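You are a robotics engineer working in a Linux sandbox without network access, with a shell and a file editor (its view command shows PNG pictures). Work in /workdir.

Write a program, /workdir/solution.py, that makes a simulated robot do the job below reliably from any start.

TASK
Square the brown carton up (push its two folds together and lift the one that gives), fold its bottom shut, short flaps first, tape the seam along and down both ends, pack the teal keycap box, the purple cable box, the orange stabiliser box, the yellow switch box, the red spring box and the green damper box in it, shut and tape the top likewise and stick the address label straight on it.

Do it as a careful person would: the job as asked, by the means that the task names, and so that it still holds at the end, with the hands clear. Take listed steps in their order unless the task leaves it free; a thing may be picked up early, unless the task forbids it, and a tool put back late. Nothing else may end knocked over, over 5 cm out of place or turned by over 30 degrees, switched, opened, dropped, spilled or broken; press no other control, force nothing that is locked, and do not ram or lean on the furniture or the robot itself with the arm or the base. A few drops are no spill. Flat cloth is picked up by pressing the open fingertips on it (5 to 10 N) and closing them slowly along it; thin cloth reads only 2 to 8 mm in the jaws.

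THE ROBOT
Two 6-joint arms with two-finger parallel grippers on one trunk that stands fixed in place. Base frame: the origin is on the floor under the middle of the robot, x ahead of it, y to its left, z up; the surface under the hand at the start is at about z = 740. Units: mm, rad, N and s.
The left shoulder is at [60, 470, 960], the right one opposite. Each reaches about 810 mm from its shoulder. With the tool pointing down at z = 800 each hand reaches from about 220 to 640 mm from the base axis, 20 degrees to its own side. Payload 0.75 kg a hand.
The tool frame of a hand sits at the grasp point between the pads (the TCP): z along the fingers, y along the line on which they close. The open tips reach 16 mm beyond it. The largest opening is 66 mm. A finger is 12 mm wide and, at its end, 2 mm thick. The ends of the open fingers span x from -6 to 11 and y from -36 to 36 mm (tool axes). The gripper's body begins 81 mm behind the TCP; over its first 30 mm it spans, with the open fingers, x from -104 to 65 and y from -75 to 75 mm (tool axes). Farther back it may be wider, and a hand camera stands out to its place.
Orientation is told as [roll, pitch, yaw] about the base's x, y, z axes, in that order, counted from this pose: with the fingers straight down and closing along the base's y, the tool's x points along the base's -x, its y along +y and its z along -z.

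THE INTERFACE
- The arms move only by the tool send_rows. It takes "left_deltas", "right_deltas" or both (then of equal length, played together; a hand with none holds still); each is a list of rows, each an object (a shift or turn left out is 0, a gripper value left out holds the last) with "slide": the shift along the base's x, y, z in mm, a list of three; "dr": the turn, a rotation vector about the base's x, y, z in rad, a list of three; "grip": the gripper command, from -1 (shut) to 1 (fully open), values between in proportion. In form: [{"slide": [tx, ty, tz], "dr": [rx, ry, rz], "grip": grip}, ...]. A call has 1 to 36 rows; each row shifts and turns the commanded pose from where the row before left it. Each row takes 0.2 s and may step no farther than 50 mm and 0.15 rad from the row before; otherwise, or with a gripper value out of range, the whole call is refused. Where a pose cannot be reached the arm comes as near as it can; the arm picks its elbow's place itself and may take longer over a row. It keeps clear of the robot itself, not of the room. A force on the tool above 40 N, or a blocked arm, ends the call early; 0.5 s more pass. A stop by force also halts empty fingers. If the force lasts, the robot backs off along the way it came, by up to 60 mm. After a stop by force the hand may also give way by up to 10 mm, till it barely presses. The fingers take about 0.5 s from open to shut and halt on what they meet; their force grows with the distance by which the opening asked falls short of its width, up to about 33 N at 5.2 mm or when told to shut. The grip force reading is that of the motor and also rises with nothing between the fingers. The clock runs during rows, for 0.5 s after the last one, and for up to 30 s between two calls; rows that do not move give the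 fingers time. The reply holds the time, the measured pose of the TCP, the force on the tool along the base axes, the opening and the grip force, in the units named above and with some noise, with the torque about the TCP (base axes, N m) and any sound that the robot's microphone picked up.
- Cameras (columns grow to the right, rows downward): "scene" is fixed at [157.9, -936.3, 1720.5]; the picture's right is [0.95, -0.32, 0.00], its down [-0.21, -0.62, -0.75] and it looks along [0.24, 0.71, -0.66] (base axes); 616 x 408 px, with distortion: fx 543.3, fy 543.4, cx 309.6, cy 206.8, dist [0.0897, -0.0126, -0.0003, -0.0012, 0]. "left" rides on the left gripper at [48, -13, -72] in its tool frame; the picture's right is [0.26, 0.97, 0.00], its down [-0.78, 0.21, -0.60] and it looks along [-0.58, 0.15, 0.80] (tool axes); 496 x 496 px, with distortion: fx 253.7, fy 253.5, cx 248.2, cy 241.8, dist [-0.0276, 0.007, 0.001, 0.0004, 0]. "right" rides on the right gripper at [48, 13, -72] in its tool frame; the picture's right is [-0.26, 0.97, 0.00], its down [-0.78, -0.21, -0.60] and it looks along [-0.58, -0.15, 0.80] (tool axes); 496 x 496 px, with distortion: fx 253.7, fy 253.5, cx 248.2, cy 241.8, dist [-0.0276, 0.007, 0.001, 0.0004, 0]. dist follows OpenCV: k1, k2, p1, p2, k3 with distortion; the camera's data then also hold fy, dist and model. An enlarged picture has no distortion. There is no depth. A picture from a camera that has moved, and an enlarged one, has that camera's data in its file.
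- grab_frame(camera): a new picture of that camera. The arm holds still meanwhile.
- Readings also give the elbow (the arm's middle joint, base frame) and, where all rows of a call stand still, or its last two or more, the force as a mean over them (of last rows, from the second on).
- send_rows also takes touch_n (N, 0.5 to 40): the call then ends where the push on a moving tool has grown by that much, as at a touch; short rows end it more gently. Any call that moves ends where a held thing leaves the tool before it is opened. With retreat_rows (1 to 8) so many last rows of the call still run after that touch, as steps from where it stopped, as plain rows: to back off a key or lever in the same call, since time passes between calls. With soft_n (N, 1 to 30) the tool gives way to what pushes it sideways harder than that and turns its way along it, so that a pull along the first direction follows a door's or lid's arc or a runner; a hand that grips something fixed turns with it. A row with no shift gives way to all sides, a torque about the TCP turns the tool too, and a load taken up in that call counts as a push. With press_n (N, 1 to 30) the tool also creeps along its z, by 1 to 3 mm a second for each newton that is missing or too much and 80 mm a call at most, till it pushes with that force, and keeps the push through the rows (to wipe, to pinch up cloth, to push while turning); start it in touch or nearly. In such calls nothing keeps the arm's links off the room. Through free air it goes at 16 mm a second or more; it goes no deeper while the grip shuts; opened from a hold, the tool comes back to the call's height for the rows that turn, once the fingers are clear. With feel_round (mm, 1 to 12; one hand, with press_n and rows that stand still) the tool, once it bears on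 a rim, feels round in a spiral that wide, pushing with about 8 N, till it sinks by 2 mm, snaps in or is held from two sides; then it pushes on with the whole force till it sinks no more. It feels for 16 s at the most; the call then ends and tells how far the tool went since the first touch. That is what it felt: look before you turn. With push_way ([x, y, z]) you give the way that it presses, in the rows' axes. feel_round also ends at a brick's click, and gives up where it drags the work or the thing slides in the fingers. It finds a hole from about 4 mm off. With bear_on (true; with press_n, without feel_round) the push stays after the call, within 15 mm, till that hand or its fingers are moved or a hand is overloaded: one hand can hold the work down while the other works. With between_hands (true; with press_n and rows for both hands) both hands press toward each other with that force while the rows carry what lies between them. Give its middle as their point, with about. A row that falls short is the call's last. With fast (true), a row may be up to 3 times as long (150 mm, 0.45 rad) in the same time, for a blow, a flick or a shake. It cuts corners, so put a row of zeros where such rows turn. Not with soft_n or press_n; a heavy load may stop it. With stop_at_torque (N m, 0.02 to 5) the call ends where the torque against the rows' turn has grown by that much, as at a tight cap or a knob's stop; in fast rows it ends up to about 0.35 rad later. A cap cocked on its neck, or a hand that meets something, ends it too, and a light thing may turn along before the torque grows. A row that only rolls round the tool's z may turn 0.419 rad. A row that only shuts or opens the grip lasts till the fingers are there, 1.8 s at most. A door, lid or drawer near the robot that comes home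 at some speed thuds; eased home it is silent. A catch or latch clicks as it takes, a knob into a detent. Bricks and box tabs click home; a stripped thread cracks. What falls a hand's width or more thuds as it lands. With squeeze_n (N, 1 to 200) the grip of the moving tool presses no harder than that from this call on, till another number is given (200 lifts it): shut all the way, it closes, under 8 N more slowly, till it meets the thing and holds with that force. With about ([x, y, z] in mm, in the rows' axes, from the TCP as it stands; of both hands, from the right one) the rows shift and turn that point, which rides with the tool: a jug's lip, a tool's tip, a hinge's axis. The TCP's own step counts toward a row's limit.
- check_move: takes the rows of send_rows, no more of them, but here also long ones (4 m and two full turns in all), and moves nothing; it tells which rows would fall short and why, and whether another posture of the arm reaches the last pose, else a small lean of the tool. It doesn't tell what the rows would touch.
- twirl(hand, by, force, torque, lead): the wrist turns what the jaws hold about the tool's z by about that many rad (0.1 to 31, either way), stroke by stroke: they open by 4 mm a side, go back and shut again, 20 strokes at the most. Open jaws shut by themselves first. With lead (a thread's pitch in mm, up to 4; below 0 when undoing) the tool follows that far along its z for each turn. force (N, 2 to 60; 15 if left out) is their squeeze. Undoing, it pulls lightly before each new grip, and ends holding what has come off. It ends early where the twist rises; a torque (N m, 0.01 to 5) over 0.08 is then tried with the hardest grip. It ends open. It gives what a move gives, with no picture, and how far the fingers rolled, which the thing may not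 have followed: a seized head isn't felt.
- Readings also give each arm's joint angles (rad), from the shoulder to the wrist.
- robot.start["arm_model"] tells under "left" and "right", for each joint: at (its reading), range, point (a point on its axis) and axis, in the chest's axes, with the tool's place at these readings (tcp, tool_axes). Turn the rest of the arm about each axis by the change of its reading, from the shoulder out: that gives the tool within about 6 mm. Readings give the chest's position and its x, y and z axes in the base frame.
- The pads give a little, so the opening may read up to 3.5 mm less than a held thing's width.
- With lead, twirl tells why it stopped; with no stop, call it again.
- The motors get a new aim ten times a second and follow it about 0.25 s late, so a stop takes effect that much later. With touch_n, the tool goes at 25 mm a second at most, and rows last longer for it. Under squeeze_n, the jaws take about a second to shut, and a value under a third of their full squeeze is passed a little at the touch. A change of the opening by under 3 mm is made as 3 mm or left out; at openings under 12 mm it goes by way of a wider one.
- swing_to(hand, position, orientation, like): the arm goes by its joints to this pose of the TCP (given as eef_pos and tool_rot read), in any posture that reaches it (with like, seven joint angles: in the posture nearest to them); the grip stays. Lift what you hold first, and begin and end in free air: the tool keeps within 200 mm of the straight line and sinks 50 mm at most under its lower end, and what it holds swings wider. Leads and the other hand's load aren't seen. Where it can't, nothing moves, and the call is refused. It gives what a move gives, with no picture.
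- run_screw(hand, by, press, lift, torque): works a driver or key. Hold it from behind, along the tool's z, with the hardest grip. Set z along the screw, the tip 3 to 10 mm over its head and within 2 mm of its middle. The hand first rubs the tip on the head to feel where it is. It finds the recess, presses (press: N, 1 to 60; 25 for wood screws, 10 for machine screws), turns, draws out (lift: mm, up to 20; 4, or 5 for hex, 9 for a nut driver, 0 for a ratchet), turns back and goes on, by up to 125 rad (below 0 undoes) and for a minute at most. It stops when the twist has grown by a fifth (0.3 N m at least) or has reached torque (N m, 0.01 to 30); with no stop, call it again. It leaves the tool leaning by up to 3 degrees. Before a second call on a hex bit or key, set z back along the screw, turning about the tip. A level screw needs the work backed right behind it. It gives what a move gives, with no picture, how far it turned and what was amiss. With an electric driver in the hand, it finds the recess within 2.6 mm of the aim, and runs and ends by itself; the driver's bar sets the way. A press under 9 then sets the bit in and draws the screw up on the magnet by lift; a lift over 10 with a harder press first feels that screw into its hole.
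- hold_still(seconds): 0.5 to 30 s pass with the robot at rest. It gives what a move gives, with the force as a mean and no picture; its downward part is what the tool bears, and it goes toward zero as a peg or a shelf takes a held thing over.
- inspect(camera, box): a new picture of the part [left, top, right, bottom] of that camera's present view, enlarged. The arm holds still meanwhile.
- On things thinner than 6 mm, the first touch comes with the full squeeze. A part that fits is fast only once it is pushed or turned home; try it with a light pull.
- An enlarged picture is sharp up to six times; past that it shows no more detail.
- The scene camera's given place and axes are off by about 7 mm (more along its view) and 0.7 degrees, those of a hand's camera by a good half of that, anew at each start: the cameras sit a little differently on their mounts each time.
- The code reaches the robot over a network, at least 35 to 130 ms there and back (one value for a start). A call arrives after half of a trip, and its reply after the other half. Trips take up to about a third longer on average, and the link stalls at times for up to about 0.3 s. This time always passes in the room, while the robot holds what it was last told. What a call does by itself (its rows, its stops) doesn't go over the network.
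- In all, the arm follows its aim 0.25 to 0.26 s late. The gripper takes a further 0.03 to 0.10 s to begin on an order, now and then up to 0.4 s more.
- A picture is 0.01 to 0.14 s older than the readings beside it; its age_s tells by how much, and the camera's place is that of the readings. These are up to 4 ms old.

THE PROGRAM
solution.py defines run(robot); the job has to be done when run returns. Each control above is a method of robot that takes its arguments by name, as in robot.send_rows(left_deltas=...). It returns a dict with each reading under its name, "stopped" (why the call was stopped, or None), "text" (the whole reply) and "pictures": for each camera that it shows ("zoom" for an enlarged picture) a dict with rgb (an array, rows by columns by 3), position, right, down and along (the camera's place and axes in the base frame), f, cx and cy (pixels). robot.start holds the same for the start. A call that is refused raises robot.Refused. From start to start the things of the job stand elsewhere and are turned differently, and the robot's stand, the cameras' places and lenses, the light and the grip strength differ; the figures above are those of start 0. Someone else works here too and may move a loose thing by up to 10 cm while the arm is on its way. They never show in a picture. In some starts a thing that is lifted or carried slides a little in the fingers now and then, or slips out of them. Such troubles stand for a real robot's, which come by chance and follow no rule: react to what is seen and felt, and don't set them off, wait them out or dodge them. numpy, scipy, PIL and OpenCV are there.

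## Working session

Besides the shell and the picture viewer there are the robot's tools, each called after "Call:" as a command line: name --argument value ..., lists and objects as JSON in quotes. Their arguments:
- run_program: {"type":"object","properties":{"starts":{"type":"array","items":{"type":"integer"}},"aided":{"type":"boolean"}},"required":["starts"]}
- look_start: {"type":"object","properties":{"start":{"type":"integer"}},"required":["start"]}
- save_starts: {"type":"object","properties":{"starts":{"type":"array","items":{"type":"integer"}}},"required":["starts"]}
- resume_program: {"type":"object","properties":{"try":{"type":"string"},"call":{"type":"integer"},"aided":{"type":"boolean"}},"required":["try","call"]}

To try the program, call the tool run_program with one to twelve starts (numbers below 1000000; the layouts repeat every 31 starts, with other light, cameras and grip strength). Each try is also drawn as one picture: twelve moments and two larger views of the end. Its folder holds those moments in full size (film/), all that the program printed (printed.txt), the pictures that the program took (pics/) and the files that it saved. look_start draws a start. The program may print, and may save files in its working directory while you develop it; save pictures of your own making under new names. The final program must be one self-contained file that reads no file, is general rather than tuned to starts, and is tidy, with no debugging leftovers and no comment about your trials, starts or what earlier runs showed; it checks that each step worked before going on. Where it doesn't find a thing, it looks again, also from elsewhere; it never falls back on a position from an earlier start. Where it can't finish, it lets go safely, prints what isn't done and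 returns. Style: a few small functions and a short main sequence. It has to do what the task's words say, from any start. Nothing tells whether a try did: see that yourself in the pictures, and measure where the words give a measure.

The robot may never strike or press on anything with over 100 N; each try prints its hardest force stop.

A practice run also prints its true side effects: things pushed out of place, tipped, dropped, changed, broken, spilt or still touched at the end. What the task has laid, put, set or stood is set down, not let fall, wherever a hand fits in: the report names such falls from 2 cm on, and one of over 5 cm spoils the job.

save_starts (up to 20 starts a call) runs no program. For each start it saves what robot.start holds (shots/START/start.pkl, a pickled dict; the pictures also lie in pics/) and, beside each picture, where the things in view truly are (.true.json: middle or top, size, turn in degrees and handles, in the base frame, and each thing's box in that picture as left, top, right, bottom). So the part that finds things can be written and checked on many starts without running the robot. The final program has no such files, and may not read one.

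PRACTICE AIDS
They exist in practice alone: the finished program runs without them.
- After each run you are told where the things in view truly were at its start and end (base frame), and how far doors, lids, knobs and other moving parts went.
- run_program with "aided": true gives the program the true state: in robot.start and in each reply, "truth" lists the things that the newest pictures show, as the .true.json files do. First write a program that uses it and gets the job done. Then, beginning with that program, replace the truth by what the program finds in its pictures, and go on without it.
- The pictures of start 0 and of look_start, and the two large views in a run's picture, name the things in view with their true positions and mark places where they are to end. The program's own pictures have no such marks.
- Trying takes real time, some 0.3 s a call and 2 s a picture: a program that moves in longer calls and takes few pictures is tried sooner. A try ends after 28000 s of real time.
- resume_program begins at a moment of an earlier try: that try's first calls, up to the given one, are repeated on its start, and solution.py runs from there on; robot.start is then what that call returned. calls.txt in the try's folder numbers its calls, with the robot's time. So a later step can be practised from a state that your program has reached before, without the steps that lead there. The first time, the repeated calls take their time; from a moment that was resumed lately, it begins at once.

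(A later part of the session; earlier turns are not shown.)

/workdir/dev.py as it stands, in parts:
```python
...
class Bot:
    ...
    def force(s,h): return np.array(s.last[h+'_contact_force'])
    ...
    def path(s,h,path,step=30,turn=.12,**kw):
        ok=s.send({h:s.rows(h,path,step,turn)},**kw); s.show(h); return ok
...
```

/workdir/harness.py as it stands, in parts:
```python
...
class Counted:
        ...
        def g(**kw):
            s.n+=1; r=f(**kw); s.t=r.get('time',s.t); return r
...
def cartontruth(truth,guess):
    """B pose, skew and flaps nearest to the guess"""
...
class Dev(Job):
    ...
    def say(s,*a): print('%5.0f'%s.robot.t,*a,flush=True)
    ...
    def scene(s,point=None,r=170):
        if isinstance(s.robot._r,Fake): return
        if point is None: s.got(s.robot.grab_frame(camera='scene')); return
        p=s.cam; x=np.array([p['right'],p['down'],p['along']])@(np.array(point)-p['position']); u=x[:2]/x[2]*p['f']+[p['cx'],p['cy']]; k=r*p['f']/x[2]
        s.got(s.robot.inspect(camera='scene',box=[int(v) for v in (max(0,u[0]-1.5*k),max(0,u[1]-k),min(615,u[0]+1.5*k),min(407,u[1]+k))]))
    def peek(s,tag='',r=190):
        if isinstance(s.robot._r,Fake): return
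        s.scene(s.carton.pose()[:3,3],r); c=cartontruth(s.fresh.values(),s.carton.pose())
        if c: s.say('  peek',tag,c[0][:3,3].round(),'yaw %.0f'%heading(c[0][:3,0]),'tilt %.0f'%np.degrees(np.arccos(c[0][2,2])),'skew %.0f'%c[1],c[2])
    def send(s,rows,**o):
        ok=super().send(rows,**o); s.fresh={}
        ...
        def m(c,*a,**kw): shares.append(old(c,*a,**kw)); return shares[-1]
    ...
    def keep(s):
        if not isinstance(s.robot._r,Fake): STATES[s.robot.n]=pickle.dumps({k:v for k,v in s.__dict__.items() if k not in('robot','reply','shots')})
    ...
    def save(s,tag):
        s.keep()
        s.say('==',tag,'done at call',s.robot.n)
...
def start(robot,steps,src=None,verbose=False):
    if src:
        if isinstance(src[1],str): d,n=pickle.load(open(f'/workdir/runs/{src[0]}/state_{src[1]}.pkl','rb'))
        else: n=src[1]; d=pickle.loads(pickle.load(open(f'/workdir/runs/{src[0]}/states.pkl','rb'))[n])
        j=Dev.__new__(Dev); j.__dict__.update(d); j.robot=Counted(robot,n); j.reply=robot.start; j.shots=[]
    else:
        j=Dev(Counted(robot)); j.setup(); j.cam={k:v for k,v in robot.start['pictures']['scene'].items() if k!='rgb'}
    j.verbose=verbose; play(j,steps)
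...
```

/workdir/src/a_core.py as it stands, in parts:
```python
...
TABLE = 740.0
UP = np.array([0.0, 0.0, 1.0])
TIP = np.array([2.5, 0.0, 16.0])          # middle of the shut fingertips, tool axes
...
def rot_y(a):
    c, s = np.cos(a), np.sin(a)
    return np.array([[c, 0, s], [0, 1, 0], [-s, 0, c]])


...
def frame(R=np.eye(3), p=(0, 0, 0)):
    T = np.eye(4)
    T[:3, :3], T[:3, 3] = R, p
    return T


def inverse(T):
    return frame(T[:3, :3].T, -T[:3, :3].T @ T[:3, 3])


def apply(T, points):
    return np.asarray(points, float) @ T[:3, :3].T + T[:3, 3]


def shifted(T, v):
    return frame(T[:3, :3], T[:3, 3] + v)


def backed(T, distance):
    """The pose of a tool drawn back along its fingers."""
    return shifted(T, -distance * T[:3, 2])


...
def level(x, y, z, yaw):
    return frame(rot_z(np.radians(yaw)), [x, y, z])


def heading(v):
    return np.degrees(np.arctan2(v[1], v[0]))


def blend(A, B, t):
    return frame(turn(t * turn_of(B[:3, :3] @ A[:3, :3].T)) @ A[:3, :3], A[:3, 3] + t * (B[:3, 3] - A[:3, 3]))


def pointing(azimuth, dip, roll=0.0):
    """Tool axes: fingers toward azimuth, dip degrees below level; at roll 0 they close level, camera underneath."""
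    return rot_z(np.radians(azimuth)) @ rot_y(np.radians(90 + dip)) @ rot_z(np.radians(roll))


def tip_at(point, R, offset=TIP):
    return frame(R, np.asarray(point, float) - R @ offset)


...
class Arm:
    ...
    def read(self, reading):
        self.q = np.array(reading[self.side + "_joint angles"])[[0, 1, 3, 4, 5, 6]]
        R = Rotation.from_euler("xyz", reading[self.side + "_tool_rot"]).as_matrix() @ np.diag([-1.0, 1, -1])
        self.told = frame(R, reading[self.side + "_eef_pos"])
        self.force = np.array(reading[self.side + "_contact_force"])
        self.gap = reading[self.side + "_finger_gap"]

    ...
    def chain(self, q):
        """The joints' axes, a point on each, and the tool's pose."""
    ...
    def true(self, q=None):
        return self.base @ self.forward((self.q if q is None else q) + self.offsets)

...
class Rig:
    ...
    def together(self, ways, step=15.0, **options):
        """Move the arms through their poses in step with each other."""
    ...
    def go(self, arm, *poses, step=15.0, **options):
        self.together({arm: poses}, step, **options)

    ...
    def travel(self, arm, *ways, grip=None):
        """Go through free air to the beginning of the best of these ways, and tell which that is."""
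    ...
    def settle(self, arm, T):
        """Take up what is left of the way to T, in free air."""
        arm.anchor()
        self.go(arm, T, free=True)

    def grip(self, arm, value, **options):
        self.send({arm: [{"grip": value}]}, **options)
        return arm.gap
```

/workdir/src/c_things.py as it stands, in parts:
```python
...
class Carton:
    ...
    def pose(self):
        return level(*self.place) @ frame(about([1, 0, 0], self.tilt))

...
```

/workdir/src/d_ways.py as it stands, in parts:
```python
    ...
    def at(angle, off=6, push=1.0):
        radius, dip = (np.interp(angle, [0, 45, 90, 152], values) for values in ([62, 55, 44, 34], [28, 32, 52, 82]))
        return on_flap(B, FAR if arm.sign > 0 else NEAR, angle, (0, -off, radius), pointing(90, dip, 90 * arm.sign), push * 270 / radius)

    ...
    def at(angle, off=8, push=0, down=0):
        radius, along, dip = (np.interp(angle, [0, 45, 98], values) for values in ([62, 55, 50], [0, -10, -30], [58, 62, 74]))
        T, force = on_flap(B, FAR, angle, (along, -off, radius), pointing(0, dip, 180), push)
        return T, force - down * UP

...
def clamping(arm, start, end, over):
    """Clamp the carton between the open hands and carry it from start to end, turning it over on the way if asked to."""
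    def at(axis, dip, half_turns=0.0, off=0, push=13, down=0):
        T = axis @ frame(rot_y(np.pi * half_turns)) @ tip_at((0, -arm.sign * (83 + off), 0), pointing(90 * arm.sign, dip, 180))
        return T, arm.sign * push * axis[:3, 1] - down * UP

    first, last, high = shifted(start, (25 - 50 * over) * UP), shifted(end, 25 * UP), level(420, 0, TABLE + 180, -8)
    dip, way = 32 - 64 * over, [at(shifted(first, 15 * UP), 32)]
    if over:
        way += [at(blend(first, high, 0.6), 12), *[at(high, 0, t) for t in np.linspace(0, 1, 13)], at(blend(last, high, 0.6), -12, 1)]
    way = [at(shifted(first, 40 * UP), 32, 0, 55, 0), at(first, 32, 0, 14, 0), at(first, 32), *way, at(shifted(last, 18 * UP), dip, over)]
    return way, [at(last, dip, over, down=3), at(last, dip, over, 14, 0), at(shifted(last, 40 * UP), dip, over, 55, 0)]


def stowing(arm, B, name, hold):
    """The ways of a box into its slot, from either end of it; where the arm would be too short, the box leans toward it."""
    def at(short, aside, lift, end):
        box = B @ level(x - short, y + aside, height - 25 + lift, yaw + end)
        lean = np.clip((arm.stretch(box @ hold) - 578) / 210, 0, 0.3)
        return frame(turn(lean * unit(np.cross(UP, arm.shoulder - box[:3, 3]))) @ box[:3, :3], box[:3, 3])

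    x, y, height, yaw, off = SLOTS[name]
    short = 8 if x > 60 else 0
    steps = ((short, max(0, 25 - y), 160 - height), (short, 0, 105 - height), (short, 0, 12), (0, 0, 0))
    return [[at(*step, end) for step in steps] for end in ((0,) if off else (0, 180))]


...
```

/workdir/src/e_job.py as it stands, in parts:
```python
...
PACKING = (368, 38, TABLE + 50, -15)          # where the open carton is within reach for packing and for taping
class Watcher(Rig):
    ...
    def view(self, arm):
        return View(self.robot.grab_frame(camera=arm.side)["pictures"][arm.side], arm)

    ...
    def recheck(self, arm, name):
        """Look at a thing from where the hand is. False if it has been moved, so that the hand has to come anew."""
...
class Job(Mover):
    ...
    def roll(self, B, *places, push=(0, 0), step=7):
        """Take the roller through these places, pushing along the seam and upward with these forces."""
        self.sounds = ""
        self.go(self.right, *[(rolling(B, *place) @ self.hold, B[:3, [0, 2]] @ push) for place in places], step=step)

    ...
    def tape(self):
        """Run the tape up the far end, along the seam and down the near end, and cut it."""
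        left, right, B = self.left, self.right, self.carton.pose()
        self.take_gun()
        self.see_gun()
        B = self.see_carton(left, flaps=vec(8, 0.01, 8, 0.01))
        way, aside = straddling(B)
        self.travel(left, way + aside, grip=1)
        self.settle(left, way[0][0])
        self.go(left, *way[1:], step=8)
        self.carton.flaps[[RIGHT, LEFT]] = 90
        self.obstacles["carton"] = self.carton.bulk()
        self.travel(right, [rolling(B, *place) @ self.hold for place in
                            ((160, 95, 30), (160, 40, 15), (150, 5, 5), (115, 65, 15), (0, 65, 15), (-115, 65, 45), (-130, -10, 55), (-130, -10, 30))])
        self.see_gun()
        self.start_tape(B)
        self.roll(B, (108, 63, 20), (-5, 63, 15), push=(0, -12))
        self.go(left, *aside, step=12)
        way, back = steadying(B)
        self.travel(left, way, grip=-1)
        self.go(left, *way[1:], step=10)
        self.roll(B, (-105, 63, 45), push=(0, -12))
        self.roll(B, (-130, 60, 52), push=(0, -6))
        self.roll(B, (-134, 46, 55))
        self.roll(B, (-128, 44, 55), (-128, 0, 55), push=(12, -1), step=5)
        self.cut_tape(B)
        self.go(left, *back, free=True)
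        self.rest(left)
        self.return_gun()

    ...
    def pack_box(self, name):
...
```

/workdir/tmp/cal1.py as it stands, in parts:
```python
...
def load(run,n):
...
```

View /workdir/runs/077_start0/film.png

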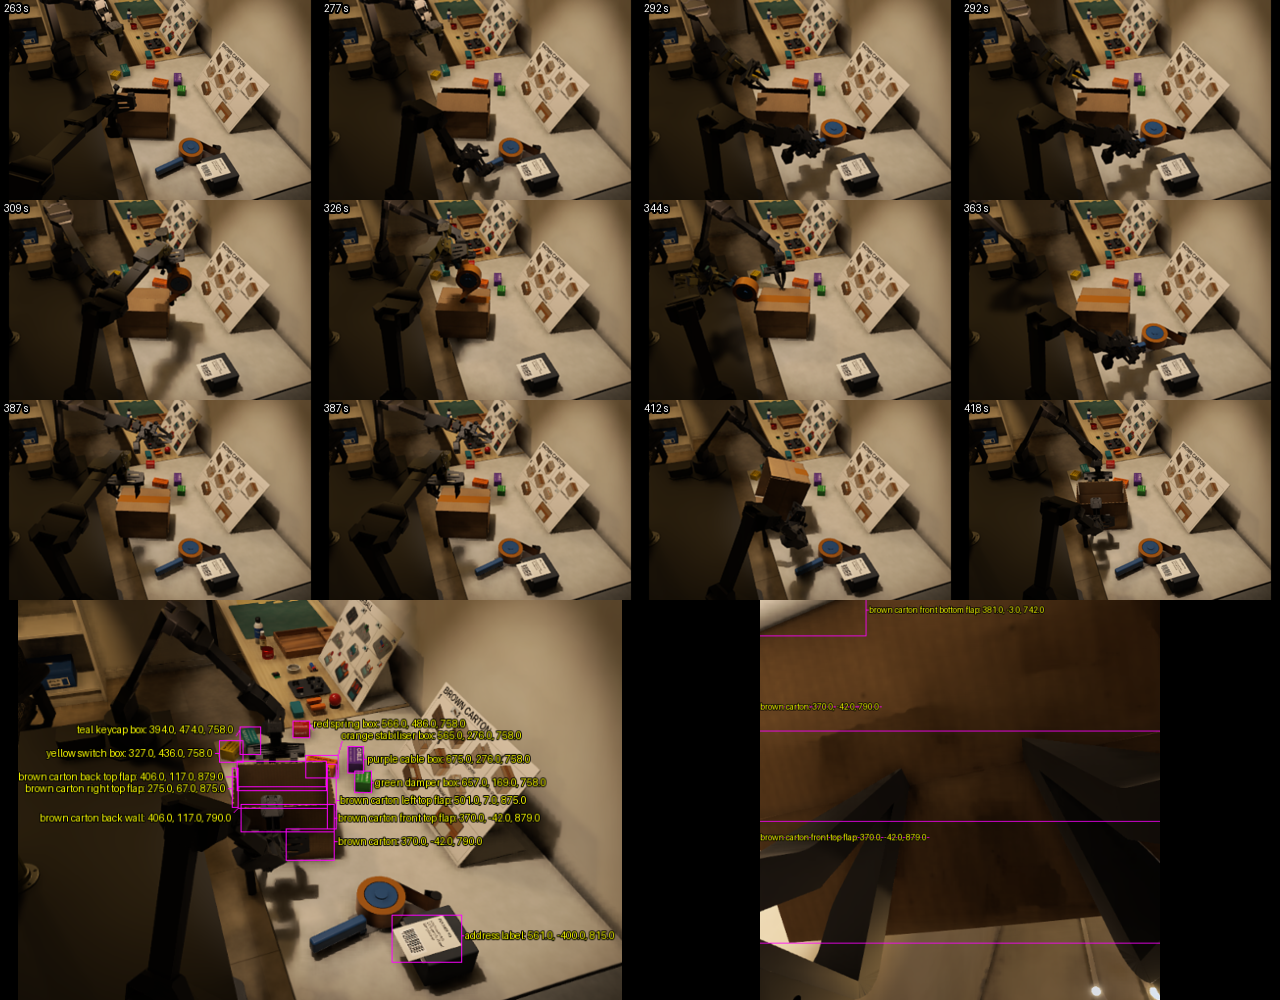

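```bash
cd /workdir; ls runs/077_start0/film; python3 - <<'E'
import sys; sys.path.insert(0,'/workdir')
from harness import *
import glob
S=pickle.load(open('runs/077_start0/states.pkl','rb'))
for n in (167,168):
    d=pickle.loads(S[n]); R=d['right']; T=R.true(); print(n,T[:3,3],T[:3,0],T[:3,2],R.force,d['left'].force,apply(T,[[65,0,-81],[-104,0,-110]]), R.chain(R.q)[1][2:4])
f=sorted(glob.glob('runs/077_start0/film/*'))
from PIL import Image
ims=[Image.open(x) for x in f]; print([i.size for i in ims])
a=[i for i,x in zip(ims,f) if i.size[0]>=600][-3:]
W=Image.new('RGB',(1500,500))
for k,i in enumerate(a): s=i.size[0]/616; W.paste(i.crop([int(v*s) for v in (150,120,400,370)]).resize((500,500),Image.LANCZOS).point(lambda v:255*(v/255)**.6),(500*k,0))
W.save('tmp/m.png')
E
```

```text
00_263s.png
01_277s.png
02_292s.png
03_292s.png
04_309s.png
05_326s.png
06_344s.png
07_363s.png
08_387s.png
09_387s.png
10_412s.png
11_418s.png
167 [345.3 -55.8 845.6] [-0.1 -0.5 -0.9] [ 0.2  0.8 -0.5] [ -3.8 -22.8  -1.3] [11.5 18.  -4.6] [[ 317.7 -155.1  832.9]
 [ 334.4  -93.1  991.9]] [[ 190.8 -335.6 1201.6]
 [ 304.5 -218.8  949.8]]
168 [347.  -54.2 845.8] [-0.1 -0.5 -0.9] [ 0.2  0.8 -0.5] [-0.9 -3.5  2.2] [3.3 2.2 3.6] [[ 319.5 -153.3  831.3]
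 [ 334.4  -93.7  991.4]] [[ 192.4 -334.2 1199.9]
 [ 305.  -218.7  947. ]]
[(640, 400), (640, 400), (640, 400), (640, 400), (640, 400), (640, 400), (640, 400), (640, 400), (640, 400), (640, 400), (640, 400), (640, 400)]
```

View /workdir/tmp/m.png

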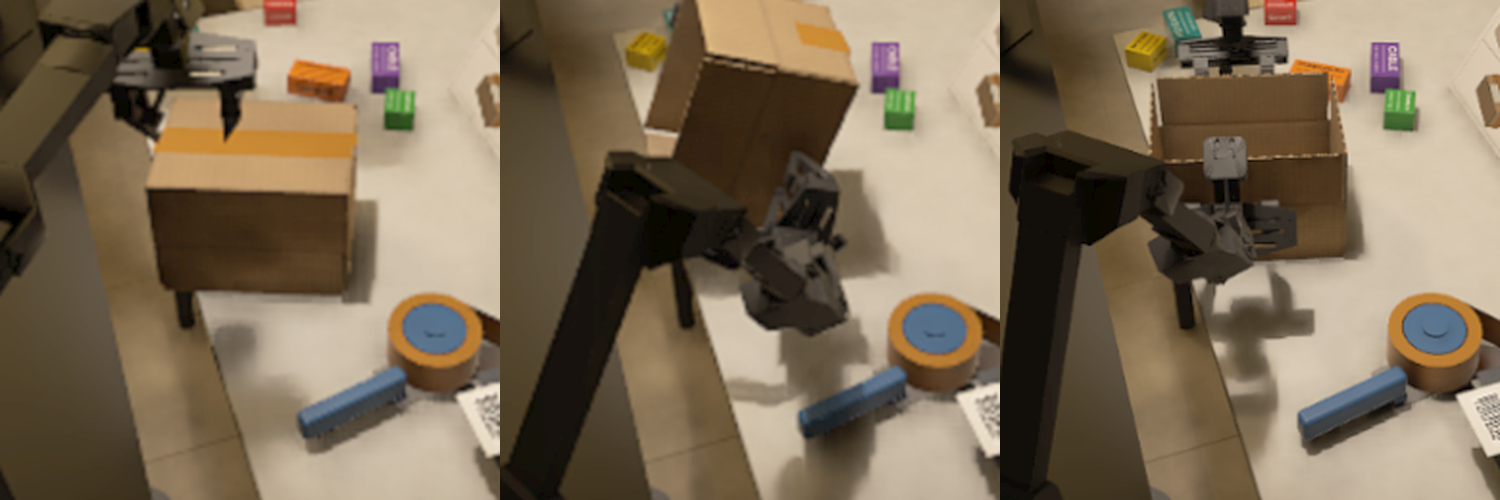

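```bash
cd /workdir; cat > solution.py <<'E'
import sys; sys.path.insert(0,'/workdir')
from harness import *
def rest(j):
    B0=j.carton.pose(); ways={a:clamping(a,B0,level(*PACKING),True) for a in j.arms}
    k=0
    for n in (2,3,4,6,9,12,15,18,19,20):
        j.together({a:w[k:n] for a,(w,_) in ways.items()},18); k=n
        t=np.clip((n-6)/12,0,1); c=(j.left.true()[:3,3]+j.right.true()[:3,3])/2
        j.scene(c,190); g=cartontruth(j.fresh.values(),B0@frame(rot_y(np.pi*t)))
        if g: j.say(n,g[0][:3,3].round(),'yaw %.0f'%heading(g[0][:3,1]),*[apply(inverse(g[0])@a.true(),[[2.5,s*28,16] for s in (1,-1)]).round().ravel() for a in j.arms],*[a.force.round() for a in j.arms])
def run(robot):
    start(robot,[rest],('077_start0',165))
E
```

```text
(no output)
```

Call:
resume_program --try "077_start0" --call 165 --aided true

```text
start 0: the program ran to its end; ended at 428 s after 20 calls; force stops 0; side effects: post carton is still touched; post carton back is still touched; post carton back top is still touched; post carton front top is still touched; picture: runs/078_start0/film.png
truly, at the start (base frame, mm): brown carton middle [476.0, 90.0, 742.0], turned -90.0 degrees; teal keycap box middle [350.0, 297.0, 758.0], turned -171.0 degrees; brown carton inside top [434.0, 90.0, 823.0], turned -90.0 degrees; purple cable box middle [675.0, 276.0, 758.0], turned -111.0 degrees; orange stabiliser box middle [565.0, 276.0, 758.0], turned -35.0 degrees; yellow switch box middle [327.0, 436.0, 758.0], turned 48.0 degrees; red spring box middle [566.0, 486.0, 758.0], turned 163.0 degrees; green damper box middle [657.0, 169.0, 758.0], turned -115.0 degrees; address label middle [561.0, -400.0, 815.0], turned -90.0 degrees; brown carton back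 bottom flap middle [387.0, -70.0, 751.0], turned to 0.0 degrees (shut 90.0, open 0.0); brown carton front bottom flap middle [387.0, 90.0, 742.0], turned to 0.0 degrees (shut 90.0, open 0.0); brown carton left bottom flap middle [391.0, 125.0, 748.0], turned to 0.0 degrees (shut 90.0, open 0.0); brown carton right bottom flap middle [391.0, -105.0, 745.0], turned to -0.0 degrees (shut 90.0, open 0.0); brown carton back wall middle [476.0, -70.0, 751.0], turned to 178.0 degrees (shut 90.0, open 0.0); brown carton left wall middle [476.0, 125.0, 748.0], turned to 2.0 degrees (shut 90.0, open 0.0); brown carton right wall middle [476.0, -105.0, 745.0], turned to 2.0 degrees (shut 90.0, open 0.0)
truly, at the end (base frame, mm): brown carton middle [387.0, -48.0, 790.0], turned 165.0 degrees; teal keycap box middle [394.0, 474.0, 758.0], turned 90.0 degrees; purple cable box middle [675.0, 276.0, 758.0], turned -111.0 degrees; orange stabiliser box middle [565.0, 276.0, 758.0], turned -35.0 degrees; yellow switch box middle [327.0, 436.0, 758.0], turned 48.0 degrees; red spring box middle [566.0, 486.0, 758.0], turned 163.0 degrees; green damper box middle [657.0, 169.0, 758.0], turned -115.0 degrees; address label middle [561.0, -400.0, 815.0], turned -90.0 degrees; brown carton back top flap middle [422.0, 111.0, 879.0], turned to 0.2 degrees (shut 90.0, open 0.0); brown carton front top flap middle [387.0, -47.0, 879.0], turned to 1.7 degrees (shut 90.0, open 0.0); brown carton back wall middle [422.0, 112.0, 790.0], turned to 92.4 degrees (shut 90.0, open 0.0); brown carton front bottom flap middle [397.0, -9.0, 742.0], turned to 90.2 degrees (shut 90.0, open 0.0); brown carton right top flap middle [292.0, 61.0, 875.0], turned to 0.0 degrees (shut 90.0, open 0.0); brown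 carton right wall middle [292.0, 62.0, 790.0], turned to 87.6 degrees (shut 90.0, open 0.0); brown carton left top flap middle [518.0, 2.0, 875.0], turned to -0.0 degrees (shut 90.0, open 0.0); brown carton left wall middle [518.0, 2.0, 790.0], turned to 87.6 degrees (shut 90.0, open 0.0)
truly, parts that move: brown carton back bottom flap turns from 90 (shut) to 0 (open) degrees: 0 at the start, 0 to 90.3 on the way, 90.1 at the end; brown carton front bottom flap turns from 90 (shut) to 0 (open) degrees: 0 at the start, 0 to 90.3 on the way, 90.2 at the end; brown carton left bottom flap turns from 90 (shut) to 0 (open) degrees: 0 at the start, 0 to 90 on the way, 89.9 at the end; brown carton right bottom flap turns from 90 (shut) to 0 (open) degrees: -0 at the start, -0 to 90 on the way, 89.9 at the end; brown carton back wall turns from 90 (shut) to 0 (open) degrees: 178 at the start, 92.4 to 178 on the way, 92.4 at the end; brown carton left wall turns from 90 (shut) to 0 (open) degrees: 2 at the start, 2 to 87.6 on the way, 87.6 at the end; brown carton right wall turns from 90 (shut) to 0 (open) degrees: 2 at the start, 2 to 87.6 on the way, 87.6 at the end; brown carton front top flap turns from 90 (shut) to 0 (open) degrees: 0.4 at the start, -0.1 to 1.7 on the way, 1.7 at the end
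  406 2 [383. -18. 869.] yaw 69 [-22.  94. -24.  34.  93. -24.] [ 30. -98. -25. -26. -97. -25.] [-6.  4.  2.] [-4. -4.  5.]
  408 3 [382. -18. 869.] yaw 69 [-20.  87. -26.  36.  87. -26.] [ 31. -88. -30. -25. -87. -30.] [ 0. 24.  3.] [-12. -27.   4.]
  409 4 [383. -17. 870.] yaw 69 [-18.  87. -12.  38.  86. -11.] [ 29. -88. -17. -27. -88. -16.] [ 8. 18. -5.] [ -8. -20.  -7.]
  412 6 [397.   5. 908.] yaw 82 [-0. 82. 13. 56. 82. 15.] [ 48. -85.   9.  -8. -85.  10.] [10. 13. -5.] [ -9. -20.   3.]
  415 9 [397.   6. 928.] yaw 83 [-1. 82. 14. 55. 82. 15.] [ 47. -85.  10.  -9. -85.  10.] [ 8. 14. -6.] [  0. -14.  -5.]
  418 12 [410.   4. 941.] yaw 82 [-4. 82. 16. 52. 83. 17.] [ 45. -85.  10. -11. -86.  10.] [11. 13. -9.] [  4. -13.  -5.]
  421 15 [428.   1. 942.] yaw 82 [-5. 82. 15. 51. 82. 15.] [ 45. -86.   9. -11. -86.   9.] [-1. 17. -6.] [ -0. -16.  -4.]
  424 18 [443.  -2. 931.] yaw 81 [-5. 83. 13. 51. 82. 13.] [ 45. -85.   7. -11. -86.   7.] [-4. 19. -2.] [ -3. -18.  -2.]
  426 19 [423.  11. 886.] yaw 79 [-6. 84. 13. 50. 83. 13.] [ 45. -86.   7. -11. -87.   7.] [10. 16. -7.] [  5. -16.  -8.]
  428 20 [408.  31. 790.] yaw 75 [  4.  85. -45.  60.  85. -44.] [ 66. -87. -46.  10. -87. -46.] [12. 17. -3.] [ -6. -24.  -0.]
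  428 END
```

```bash
cd /workdir; python3 - <<'E'
s=open('src/d_ways.py').read()
a=s.index("    first, last, high = shifted(start"); b=s.index("def stowing")
s=s[:a]+'''    first, last, high = shifted(start, (15 - 30 * over) * UP), shifted(end, 15 * UP), level(420, 0, TABLE + 185, -8)
    dip, way = 14 - 28 * over, [at(shifted(first, 18 * UP), 12)]
    if over:
        way += [at(blend(first, high, 0.7), 4), *[at(high, 0, t) for t in np.linspace(0, 1, 13)], at(blend(last, high, 0.6), -4, 1)]
    way = [at(shifted(first, 50 * UP), 14, 0, 45, 0), at(first, 14, 0, 14, 0), at(first, 14), *way, at(shifted(last, 18 * UP), dip, over)]
    return way, [at(last, dip, over, down=1), at(last, dip, over, 14, 0), at(shifted(last, 60 * UP), dip, over, 45, 0)]


'''+s[b:]
open('src/d_ways.py','w').write(s)
E
python3 harness.py 0,8,20 7 | grep -E "move_carton|start|FAIL"
cat > solution.py <<'E'
import sys; sys.path.insert(0,'/workdir')
from harness import *
def run(robot):
    start(robot,['turn_over','spread',lambda j:j.pack_box('teal'),lambda j:j.peek(),lambda j:j.save('teal')],('076_start0',157))
E
```

```text
--- start 0
      ! turn_over:432>move_carton:425 {'rlimit': 7, 'rshelf': 10, 'rthings': 4}
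--- start 8
      ! turn_over:432>move_carton:424 {'rlimit': 9}
      ! turn_over:432>move_carton:425 {'rlimit': 5, 'rshelf': 0, 'rthings': -12}
      ! turn_over:432>move_carton:426 {'rthings': -25}
--- start 20
      ! turn_over:432>move_carton:424 {'rlimit': 9}
      ! turn_over:432>move_carton:425 {'rlimit': 5, 'rshelf': 0, 'rthings': -12}
      ! turn_over:432>move_carton:426 {'rthings': -23}
```

Call:
resume_program --try "076_start0" --call 157 --aided true

```text
start 0: the program ran to its end; ended at 501 s after 39 calls; force stops 0; side effects: none; picture: runs/079_start0/film.png
truly, at the start (base frame, mm): brown carton middle [476.0, 90.0, 742.0], turned -90.0 degrees; teal keycap box middle [350.0, 297.0, 758.0], turned -171.0 degrees; brown carton inside top [434.0, 90.0, 823.0], turned -90.0 degrees; purple cable box middle [675.0, 276.0, 758.0], turned -111.0 degrees; orange stabiliser box middle [565.0, 276.0, 758.0], turned -35.0 degrees; yellow switch box middle [327.0, 436.0, 758.0], turned 48.0 degrees; red spring box middle [566.0, 486.0, 758.0], turned 163.0 degrees; green damper box middle [657.0, 169.0, 758.0], turned -115.0 degrees; address label middle [561.0, -400.0, 815.0], turned -90.0 degrees; brown carton back bottom flap middle [387.0, -70.0, 751.0], turned to 0.0 degrees (shut 90.0, open 0.0); brown carton front bottom flap middle [387.0, 90.0, 742.0], turned to 0.0 degrees (shut 90.0, open 0.0); brown carton left bottom flap middle [391.0, 125.0, 748.0], turned to 0.0 degrees (shut 90.0, open 0.0); brown carton right bottom flap middle [391.0, -105.0, 745.0], turned to -0.0 degrees (shut 90.0, open 0.0); brown carton back wall middle [476.0, -70.0, 751.0], turned to 178.0 degrees (shut 90.0, open 0.0); brown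 carton left wall middle [476.0, 125.0, 748.0], turned to 2.0 degrees (shut 90.0, open 0.0); brown carton right wall middle [476.0, -105.0, 745.0], turned to 2.0 degrees (shut 90.0, open 0.0)
truly, at the end (base frame, mm): brown carton middle [346.0, -39.0, 790.0], turned 167.0 degrees; teal keycap box middle [429.0, 54.0, 765.0], turned 167.0 degrees; brown carton inside top [364.0, 41.0, 748.0], turned 167.0 degrees; purple cable box middle [675.0, 276.0, 758.0], turned -111.0 degrees; orange stabiliser box middle [565.0, 276.0, 758.0], turned -35.0 degrees; yellow switch box middle [327.0, 436.0, 758.0], turned 48.0 degrees; red spring box middle [566.0, 486.0, 758.0], turned 163.0 degrees; green damper box middle [657.0, 169.0, 758.0], turned -115.0 degrees; address label middle [561.0, -400.0, 815.0], turned -90.0 degrees; brown carton left top flap middle [475.0, 15.0, 875.0], turned to 0.0 degrees (shut 90.0, open 0.0); brown carton back top flap middle [384.0, 155.0, 861.0], turned to -55.5 degrees (shut 90.0, open 0.0); brown carton right top flap middle [247.0, 68.0, 875.0], turned to -0.0 degrees (shut 90.0, open 0.0); brown carton front top flap middle [338.0, -72.0, 861.0], turned to -56.3 degrees (shut 90.0, open 0.0); brown carton back wall middle [377.0, 122.0, 790.0], turned to 92.4 degrees (shut 90.0, open 0.0); brown carton left wall middle [475.0, 15.0, 790.0], turned to 87.6 degrees (shut 90.0, open 0.0); brown carton back bottom flap middle [367.0, 82.0, 742.0], turned to 90.1 degrees (shut 90.0, open 0.0)
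truly, parts that move: brown carton back bottom flap turns from 90 (shut) to 0 (open) degrees: 0 at the start, 0 to 90.3 on the way, 90.1 at the end; brown carton front bottom flap turns from 90 (shut) to 0 (open) degrees: 0 at the start, 0 to 90.3 on the way, 90.2 at the end; brown carton left bottom flap turns from 90 (shut) to 0 (open) degrees: 0 at the start, 0 to 90 on the way, 89.9 at the end; brown carton right bottom flap turns from 90 (shut) to 0 (open) degrees: -0 at the start, -0 to 90 on the way, 89.9 at the end; brown carton back wall turns from 90 (shut) to 0 (open) degrees: 178 at the start, 92.4 to 178 on the way, 92.4 at the end; brown carton left wall turns from 90 (shut) to 0 (open) degrees: 2 at the start, 2 to 87.6 on the way, 87.6 at the end; brown carton right wall turns from 90 (shut) to 0 (open) degrees: 2 at the start, 2 to 87.6 on the way, 87.6 at the end; brown carton front top flap turns from 90 (shut) to 0 (open) degrees: 0.4 at the start, -97.5 to 0.4 on the way, -56.3 at the end
  382   carton [386. -20. 870. -22.] skew 88 [90. 92. 90. 92.] [0.72] | err [ 3.43 -1.91  1.34] [ 0.05 -0.08 -0.43] skew 88 bb90 fb90 ft0 lb90 rb90
  430   carton [366.  36. 791. -14.] skew 92 [ 1.  1. -0.  0.] [0.72] | err [ 2.07 -3.18  0.62] [ 0.  -0.   0.1] skew 88 bb90 fb90 ft0 lb89 rb89
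  430 == turn_over done at call 171
  466   carton [366.  39. 791. -13.] skew 92 [-57.   0. -56.   0.] [0.77] | err [ 1.99 -0.95  1.47] [ 0.07 -0.07  0.18] skew 87 bt-55 fb90 ft-56 rb89
  466 == spread done at call 181
  480   carton [366.  38. 793. -14.] skew 92 [-57.   0. -56.   0.] [0.86] | err [ 1.88 -1.08  3.25] [-0.04  0.02 -0.01] skew 87 ft-56
  501   peek  [365.  41. 790.] yaw -13 tilt 0 skew 88 bb90 bt-55 ft-56
  501 == teal done at call 196
  501 END
```

```bash
cd /workdir; python3 - <<'E'
s=open('harness.py').read()
s=s.replace("'skew %.0f'%c[1],c[2])\n","'skew %.0f'%c[1],c[2],*['%s %s %d'%(n[0],apply(inverse(c[0]),t['centre']).round().astype(int),(t['yaw']-heading(c[0][:3,0])+45)%90-45) for n,t in s.fresh.items() if n in BOXES and np.abs(apply(inverse(c[0]),t['centre'])[:2]).max()<115])\n")
open('harness.py','w').write(s)
E
cat > solution.py <<'E'
import sys; sys.path.insert(0,'/workdir')
from harness import *
def rest(j):
    for n in BOXES[1:]: j.pack_box(n); j.peek(); j.save(n)
def run(robot):
    start(robot,[rest,'shut_top',lambda j:j.peek()],('079_start0',196))
E
```

```text
(no output)
```

Call:
resume_program --try "079_start0" --call 196 --aided true

```text
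start 0: the program ran to its end; ended at 793 s after 117 calls; force stops 0; side effects: none; picture: runs/080_start0/film.png
truly, at the start (base frame, mm): brown carton middle [476.0, 90.0, 742.0], turned -90.0 degrees; teal keycap box middle [350.0, 297.0, 758.0], turned -171.0 degrees; brown carton inside top [434.0, 90.0, 823.0], turned -90.0 degrees; purple cable box middle [675.0, 276.0, 758.0], turned -111.0 degrees; orange stabiliser box middle [565.0, 276.0, 758.0], turned -35.0 degrees; yellow switch box middle [327.0, 436.0, 758.0], turned 48.0 degrees; red spring box middle [566.0, 486.0, 758.0], turned 163.0 degrees; green damper box middle [657.0, 169.0, 758.0], turned -115.0 degrees; address label middle [561.0, -400.0, 815.0], turned -90.0 degrees; brown carton back bottom flap middle [387.0, -70.0, 751.0], turned to 0.0 degrees (shut 90.0, open 0.0); brown carton front bottom flap middle [387.0, 90.0, 742.0], turned to 0.0 degrees (shut 90.0, open 0.0); brown carton left bottom flap middle [391.0, 125.0, 748.0], turned to 0.0 degrees (shut 90.0, open 0.0); brown carton right bottom flap middle [391.0, -105.0, 745.0], turned to -0.0 degrees (shut 90.0, open 0.0); brown carton back wall middle [476.0, -70.0, 751.0], turned to 178.0 degrees (shut 90.0, open 0.0); brown carton left wall middle [476.0, 125.0, 748.0], turned to 2.0 degrees (shut 90.0, open 0.0); brown carton right wall middle [476.0, -105.0, 745.0], turned to 2.0 degrees (shut 90.0, open 0.0)
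truly, at the end (base frame, mm): brown carton middle [344.0, -39.0, 790.0], turned 164.0 degrees; yellow switch box middle [433.0, 60.0, 801.0], turned -15.0 degrees; red spring box middle [419.0, -3.0, 801.0], turned -17.0 degrees; address label middle [561.0, -400.0, 815.0], turned -90.0 degrees; brown carton front top flap middle [353.0, -10.0, 865.0], turned to 48.4 degrees (shut 90.0, open 0.0); brown carton back top flap middle [375.0, 90.0, 864.0], turned to 50.9 degrees (shut 90.0, open 0.0); brown carton right top flap middle [291.0, 63.0, 835.0], turned to 88.8 degrees (shut 90.0, open 0.0); brown carton back wall middle [383.0, 120.0, 790.0], turned to 92.4 degrees (shut 90.0, open 0.0); brown carton left top flap middle [437.0, 18.0, 835.0], turned to 88.7 degrees (shut 90.0, open 0.0); brown carton right wall middle [252.0, 73.0, 790.0], turned to 87.6 degrees (shut 90.0, open 0.0); brown carton front bottom flap middle [356.0, 0.0, 742.0], turned to 90.0 degrees (shut 90.0, open 0.0); brown carton left wall middle [476.0, 8.0, 790.0], turned to 87.6 degrees (shut 90.0, open 0.0); blue tape gun middle [493.0, -273.0, 769.0], turned 10.0 degrees
truly, parts that move: brown carton back bottom flap turns from 90 (shut) to 0 (open) degrees: 0 at the start, 0 to 90.3 on the way, 90 at the end; brown carton front bottom flap turns from 90 (shut) to 0 (open) degrees: 0 at the start, 0 to 90.3 on the way, 90 at the end; brown carton left bottom flap turns from 90 (shut) to 0 (open) degrees: 0 at the start, 0 to 90 on the way, 89.7 at the end; brown carton right bottom flap turns from 90 (shut) to 0 (open) degrees: -0 at the start, -0 to 90 on the way, 89.8 at the end; brown carton back wall turns from 90 (shut) to 0 (open) degrees: 178 at the start, 92.4 to 178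 on the way, 92.4 at the end; brown carton left wall turns from 90 (shut) to 0 (open) degrees: 2 at the start, 2 to 87.6 on the way, 87.6 at the end; brown carton right wall turns from 90 (shut) to 0 (open) degrees: 2 at the start, 2 to 87.6 on the way, 87.6 at the end; brown carton front top flap turns from 90 (shut) to 0 (open) degrees: 0.4 at the start, -97.5 to 90.3 on the way, 48.4 at the end
  539   carton [366.  39. 793. -13.] skew 92 [-57.   0. -56.   0.] [0.83] | err [ 2.15 -1.03  2.98] [-0.05  0.03 -0.08] skew 88 ft-56
  561   peek  [365.  39. 790.] yaw -13 tilt 0 skew 87 bt-55 ft-56 lb89 t [ 60  31 -25] -1 p [ 63 -28 -25] 0
  561 == purple done at call 222
  577   carton [366.  38. 793. -13.] skew 92 [-57.   0. -56.   0.] [0.78] | err [ 1.57 -1.87  3.39] [-0.13  0.03  0.  ] skew 87 bb90 bt-55 ft-56
  591   peek  [365.  39. 790.] yaw -13 tilt 0 skew 88 bt-55 ft-56 t [ 65  32 -25] 0 p [ 67 -28 -25] 0 o [-17   3 -27] 0
  591 == orange done at call 236
  603   carton [368.  38. 793. -13.] skew 92 [-57.   0. -56.   0.] [0.85] | err [ 2.12 -1.55  3.38] [ 0.02 -0.02 -0.02] skew 88 bt-55 ft-56
  615   peek  [366.  40. 790.] yaw -13 tilt 0 skew 88 bt-55 ft-56 lb89 t [ 65  32 -25] 0 p [ 66 -28 -25] 0 o [-17   3 -27] 0 y [58 29 11] 0
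  615 == yellow done at call 250
  631   carton [367.  38. 793. -13.] skew 92 [-57.   0. -56.   0.] [0.84]
  648   peek  [366.  40. 790.] yaw -13 tilt 0 skew 88 bt-55 ft-56 lb89 t [ 65  32 -25] 0 p [ 66 -28 -25] 0 o [-17   3 -27] 0 y [57 37 11] 1 r [ 58 -26  11] 0
  648 == red done at call 264
  675   note green [400. 488. 757.] err [ 5.05 -2.01 -0.78] 0.0
  683   carton [368.  38. 793. -13.] skew 92 [-57.   0. -56.   0.] [0.87] | err [ 2.53 -1.1   2.9 ] [-0.08  0.03 -0.17] skew 88 ft-56
  697   peek  [365.  39. 790.] yaw -13 tilt 0 skew 88 bt-55 ft-56 t [ 65  32 -25] 0 p [ 67 -28 -25] 0 o [-17   3 -27] 0 y [58 37 11] 1 r [ 62 -27  11] 0 g [-2  1  8] 1
  697 == green done at call 289
  701   carton [367.  38. 792. -13.] skew 92 [-57.   1. -57.   0.] [0.82] | err [ 2.33 -1.31  2.49] [ 0.04 -0.12  0.01] skew 88 bt-55 ft-56 rb89
  793   carton [370.  37. 789. -16.] skew 92 [49. 92. 51. 92.] [0.68] | err [ 2.95 -2.99 -0.86] [ 0.01  0.05 -0.28] skew 88 bb90 bt50 fb90 ft48 lb89 lt88 rt88
  793 == shut_top done at call 312
  793   peek  [367.  40. 790.] yaw -16 tilt 0 skew 87 bb90 bt50 fb90 ft48 lt88 rt88 t [ 65  33 -25] 0 p [ 67 -28 -25] 0 o [-16   3 -27] 0 y [58 38 11] 1 r [ 62 -26  11] 0 g [-1  1  8] 1
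  793 END
```

```bash
cd /workdir; cat > solution.py <<'E'
import sys; sys.path.insert(0,'/workdir')
from harness import *
Dev.rolls=True
def run(robot):
    start(robot,['tape',lambda j:j.peek()],('080_start0',312))
E
```

```text
(no output)
```

Call:
resume_program --try "080_start0" --call 312 --aided true

```text
start 0: the program ran to its end; ended at 901 s after 47 calls; force stops 0; side effects: none; picture: runs/081_start0/film.png
truly, at the start (base frame, mm): brown carton middle [476.0, 90.0, 742.0], turned -90.0 degrees; teal keycap box middle [350.0, 297.0, 758.0], turned -171.0 degrees; brown carton inside top [434.0, 90.0, 823.0], turned -90.0 degrees; purple cable box middle [675.0, 276.0, 758.0], turned -111.0 degrees; orange stabiliser box middle [565.0, 276.0, 758.0], turned -35.0 degrees; yellow switch box middle [327.0, 436.0, 758.0], turned 48.0 degrees; red spring box middle [566.0, 486.0, 758.0], turned 163.0 degrees; green damper box middle [657.0, 169.0, 758.0], turned -115.0 degrees; address label middle [561.0, -400.0, 815.0], turned -90.0 degrees; brown carton back bottom flap middle [387.0, -70.0, 751.0], turned to 0.0 degrees (shut 90.0, open 0.0); brown carton front bottom flap middle [387.0, 90.0, 742.0], turned to 0.0 degrees (shut 90.0, open 0.0); brown carton left bottom flap middle [391.0, 125.0, 748.0], turned to 0.0 degrees (shut 90.0, open 0.0); brown carton right bottom flap middle [391.0, -105.0, 745.0], turned to -0.0 degrees (shut 90.0, open 0.0); brown carton back wall middle [476.0, -70.0, 751.0], turned to 178.0 degrees (shut 90.0, open 0.0); brown carton left wall middle [476.0, 125.0, 748.0], turned to 2.0 degrees (shut 90.0, open 0.0); brown carton right wall middle [476.0, -105.0, 745.0], turned to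 2.0 degrees (shut 90.0, open 0.0)
truly, at the end (base frame, mm): brown carton middle [363.0, -41.0, 790.0], turned 166.0 degrees; red spring box middle [438.0, -4.0, 801.0], turned -16.0 degrees; address label middle [561.0, -400.0, 815.0], turned -90.0 degrees; blue tape gun middle [493.0, -273.0, 769.0], turned 11.0 degrees; label feeder middle [587.0, -400.0, 777.0], turned -90.0 degrees; brown carton front top flap middle [373.0, -2.0, 838.0], turned to 90.2 degrees (shut 90.0, open 0.0); brown carton left top flap middle [453.0, 19.0, 834.0], turned to 90.0 degrees (shut 90.0, open 0.0); brown carton front bottom flap middle [373.0, -2.0, 742.0], turned to 90.0 degrees (shut 90.0, open 0.0); brown carton left wall middle [493.0, 11.0, 790.0], turned to 87.6 degrees (shut 90.0, open 0.0); brown carton right top flap middle [306.0, 59.0, 834.0], turned to 90.0 degrees (shut 90.0, open 0.0); brown carton back top flap middle [386.0, 80.0, 838.0], turned to 90.3 degrees (shut 90.0, open 0.0); brown carton right wall middle [266.0, 67.0, 790.0], turned to 87.6 degrees (shut 90.0, open 0.0); brown carton back wall middle [396.0, 119.0, 790.0], turned to 92.4 degrees (shut 90.0, open 0.0)
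truly, parts that move: brown carton back bottom flap turns from 90 (shut) to 0 (open) degrees: 0 at the start, 0 to 90.1 on the way, 90 at the end; brown carton front bottom flap turns from 90 (shut) to 0 (open) degrees: 0 at the start, 0 to 90.2 on the way, 90 at the end; brown carton left bottom flap turns from 90 (shut) to 0 (open) degrees: 0 at the start, 0 to 89.9 on the way, 89.7 at the end; brown carton right bottom flap turns from 90 (shut) to 0 (open) degrees: -0 at the start, -0 to 89.9 on the way, 89.7 at the end; brown carton back wall turns from 90 (shut) to 0 (open) degrees: 178 at the start, 92.4 to 178 on the way, 92.4 at the end; brown carton left wall turns from 90 (shut) to 0 (open) degrees: 2 at the start, 2 to 87.6 on the way, 87.6 at the end; brown carton right wall turns from 90 (shut) to 0 (open) degrees: 2 at the start, 2 to 87.6 on the way, 87.6 at the end; brown carton left top flap turns from 90 (shut) to 0 (open) degrees: 0 at the start, 0 to 99.9 on the way, 90 at the end
  810   hold [-45. -17.  -1.] [0. 0. 0.]
  813   hold [-41.3 -17.8  -1.1] [ 0.9 -2.8 -0.4]
  815   carton [371.  41. 792. -16.] skew 92 [48. 92. 56. 92.] [0.78] | err [1.76 0.7  1.83] [ 0.01  0.   -0.2 ] skew 88 bt50 ft48 lt88 rt89
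  828   hold [-48.8  -17.69  -1.53] [ 1.83 -4.05  0.78]
  832 329 (138, 0, 5) read [139.   1.   5.] true [138.  -1.   3.] -5 21.6 
  836 331 (128, 40, 12) read [115.   8.  42.] true [125.   9.  40.] -15 21.8 rip, rip
  839 333 (108, 70, 20) read [110.   3.  76.] true [112.   3.  74.] -22 21.6 
  844 335 (-5, 63, 15) read [-1. -2. 62.] true [ 1. -2. 59.] -17 21.6 rip, rip, rip
  864 340 (-105, 63, 45) read [-107.   -5.   59.] true [-103.   -7.   59.] -47 21.6 rip, rip, rip, rip, rip
  867 342 (-130, 60, 52) read [-135.   -4.   51.] true [-133.   -9.   51.] -52 21.6 
  869 344 (-134, 46, 55) read [-135.    2.   51.] true [-133.    1.   51.] -56 21.6 
  872 346 (-128, 0, 55) read [-124.   18.   46.] true [-123.   -1.   50.] -61 21.6 
  874 348 (-128, 0, 46) read [-111.   -0.    6.] true [-123.  -11.   -2.] -43 22.3 rip, snap
  878 350 (-175, 90, 46) read [-176.    0.   96.] true [-186.   -7.   88.] -43 22.3 
  892   hold [-47.49 -18.2   -1.81] [ 2.07 -4.38  0.88]
  901 == tape done at call 358
  901   peek  [382.  38. 790.] yaw -14 tilt 0 skew 88 bt90 fb90 ft90 lt90 rb89 rt90 t [ 64  34 -25] 0 p [ 67 -27 -25] 0 o [-14   3 -27] 0 r [ 64 -28  11] -2 g [-1  2 10] 1
  901 END
```

```bash
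cd /workdir; python3 - <<'E'
s=open('src/e_job.py').read()
s=s.replace("self.roll(B, (-134, 46, 55))","self.roll(B, (-135, 36, 54))").replace("self.roll(B, (-128, 44, 55), (-128, 0, 55), push=(12, -1), step=5)","self.roll(B, (-128, 36, 54), (-128, 3, 53), push=(12, -1), step=5)")
open('src/e_job.py','w').write(s)
E
cat > solution.py <<'E'
import sys; sys.path.insert(0,'/workdir')
from harness import *
def rest(j):
    L,R=j.arms; B=j.carton.pose()
    j.travel(L,[B@tip_at([-170,110,70],pointing(-45,20,180))],grip=1); j.view(L); j.rest(L)
    A=j.at['label']; A=A@level(0,0,0,180*(A[0,0]<0)); j.at['label']=A
    holds=[tip_at((-41,0,0),pointing(0,15,r)) for r in (90,-90)]
    n=j.travel(R,*[[backed(A@H,70),A@H] for H in holds],grip=1); H=holds[n]; j.say(n,A[:3,3],np.degrees(R.q).round())
    j.recheck(R,'label'); A=j.at['label']; T=A@H; j.say(A[:3,3],heading(A[:3,0]))
    def see(tag):
        j.scene(apply(R.true(),TIP)+[30,0,0],75); t=j.fresh.get('label'); j.say(j.robot.n,tag,apply(R.true(),TIP).round(),R.gap,R.force.round(),t and {k:v for k,v in t.items() if k!='name'}); j.keep()
    j.grip(R,0); j.settle(R,backed(T,40)); j.go(R,T,step=8,free=True); see('at')
    j.grip(R,-1); see('shut')
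    j.go(R,shifted(T,[0,0,15]),step=5); see('up')
    j.go(R,shifted(T,[-20,0,45]),step=6); see('up2')
    j.go(R,shifted(T,[-80,0,110]),step=10); see('off'); j.view(R)
def run(robot):
    start(robot,[rest],('081_start0',358))
E
```

```text
(no output)
```

Call:
resume_program --try "081_start0" --call 358 --aided true

```text
start 0: the program ran to its end; ended at 908 s after 3 calls; force stops 0; side effects: none; picture: runs/082_start0/film.png
truly, at the start (base frame, mm): brown carton middle [476.0, 90.0, 742.0], turned -90.0 degrees; teal keycap box middle [350.0, 297.0, 758.0], turned -171.0 degrees; brown carton inside top [434.0, 90.0, 823.0], turned -90.0 degrees; purple cable box middle [675.0, 276.0, 758.0], turned -111.0 degrees; orange stabiliser box middle [565.0, 276.0, 758.0], turned -35.0 degrees; yellow switch box middle [327.0, 436.0, 758.0], turned 48.0 degrees; red spring box middle [566.0, 486.0, 758.0], turned 163.0 degrees; green damper box middle [657.0, 169.0, 758.0], turned -115.0 degrees; address label middle [561.0, -400.0, 815.0], turned -90.0 degrees; brown carton back bottom flap middle [387.0, -70.0, 751.0], turned to 0.0 degrees (shut 90.0, open 0.0); brown carton front bottom flap middle [387.0, 90.0, 742.0], turned to 0.0 degrees (shut 90.0, open 0.0); brown carton left bottom flap middle [391.0, 125.0, 748.0], turned to 0.0 degrees (shut 90.0, open 0.0); brown carton right bottom flap middle [391.0, -105.0, 745.0], turned to -0.0 degrees (shut 90.0, open 0.0); brown carton back wall middle [476.0, -70.0, 751.0], turned to 178.0 degrees (shut 90.0, open 0.0); brown carton left wall middle [476.0, 125.0, 748.0], turned to 2.0 degrees (shut 90.0, open 0.0); brown carton right wall middle [476.0, -105.0, 745.0],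 turned to 2.0 degrees (shut 90.0, open 0.0)
truly, at the end (base frame, mm): brown carton middle [356.0, -40.0, 790.0], turned 165.0 degrees; red spring box middle [431.0, -4.0, 801.0], turned -16.0 degrees; address label middle [561.0, -400.0, 815.0], turned -90.0 degrees; brown carton right top flap middle [300.0, 61.0, 834.0], turned to 90.0 degrees (shut 90.0, open 0.0); brown carton right wall middle [260.0, 69.0, 790.0], turned to 87.6 degrees (shut 90.0, open 0.0); blue tape gun middle [490.0, -273.0, 769.0], turned 11.0 degrees; brown carton back top flap middle [381.0, 80.0, 838.0], turned to 90.3 degrees (shut 90.0, open 0.0); brown carton back wall middle [391.0, 120.0, 790.0], turned to 92.4 degrees (shut 90.0, open 0.0); brown carton front top flap middle [366.0, -1.0, 838.0], turned to 90.2 degrees (shut 90.0, open 0.0); label feeder middle [587.0, -400.0, 777.0], turned -90.0 degrees; brown carton left top flap middle [447.0, 19.0, 834.0], turned to 90.0 degrees (shut 90.0, open 0.0); brown carton front bottom flap middle [366.0, -1.0, 742.0], turned to 90.0 degrees (shut 90.0, open 0.0); brown carton left wall middle [486.0, 10.0, 790.0], turned to 87.6 degrees (shut 90.0, open 0.0)
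truly, parts that move: brown carton back bottom flap turns from 90 (shut) to 0 (open) degrees: 0 at the start, 0 to 0 on the way, 0 at the end; brown carton front bottom flap turns from 90 (shut) to 0 (open) degrees: 0 at the start, 0 to 90 on the way, 90 at the end; brown carton left bottom flap turns from 90 (shut) to 0 (open) degrees: 0 at the start, 0 to 0 on the way, 0 at the end; brown carton right bottom flap turns from 90 (shut) to 0 (open) degrees: -0 at the start, -0 to -0 on the way, -0 at the end; brown carton back wall turns from 90 (shut) to 0 (open) degrees: 178 at the start, 92.4 to 178 on the way, 92.4 at the end; brown carton left wall turns from 90 (shut) to 0 (open) degrees: 2 at the start, 2 to 87.6 on the way, 87.6 at the end; brown carton right wall turns from 90 (shut) to 0 (open) degrees: 2 at the start, 2 to 87.6 on the way, 87.6 at the end; brown carton front top flap turns from 90 (shut) to 0 (open) degrees: 48.4 at the start, 48.4 to 90.3 on the way, 90.2 at the end
  906    >> left hand out of reach, approached as far as the arm can: row 27 (row 27: the arm would meet the robot's body; short by 7.0 mm and
  907    >> left hand out of reach, approached as far as the arm can: row 1 (row 1: the arm would meet the robot's body; short by 18.0 mm and 
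  908    >> left hand out of reach, approached as far as the arm can: row 1 (row 1: the arm would meet the robot's body; short by 20.0 mm and 
  908 FAILED Failed('the left arm did not get to its place') travel:359 < rest:5 < play:154
```

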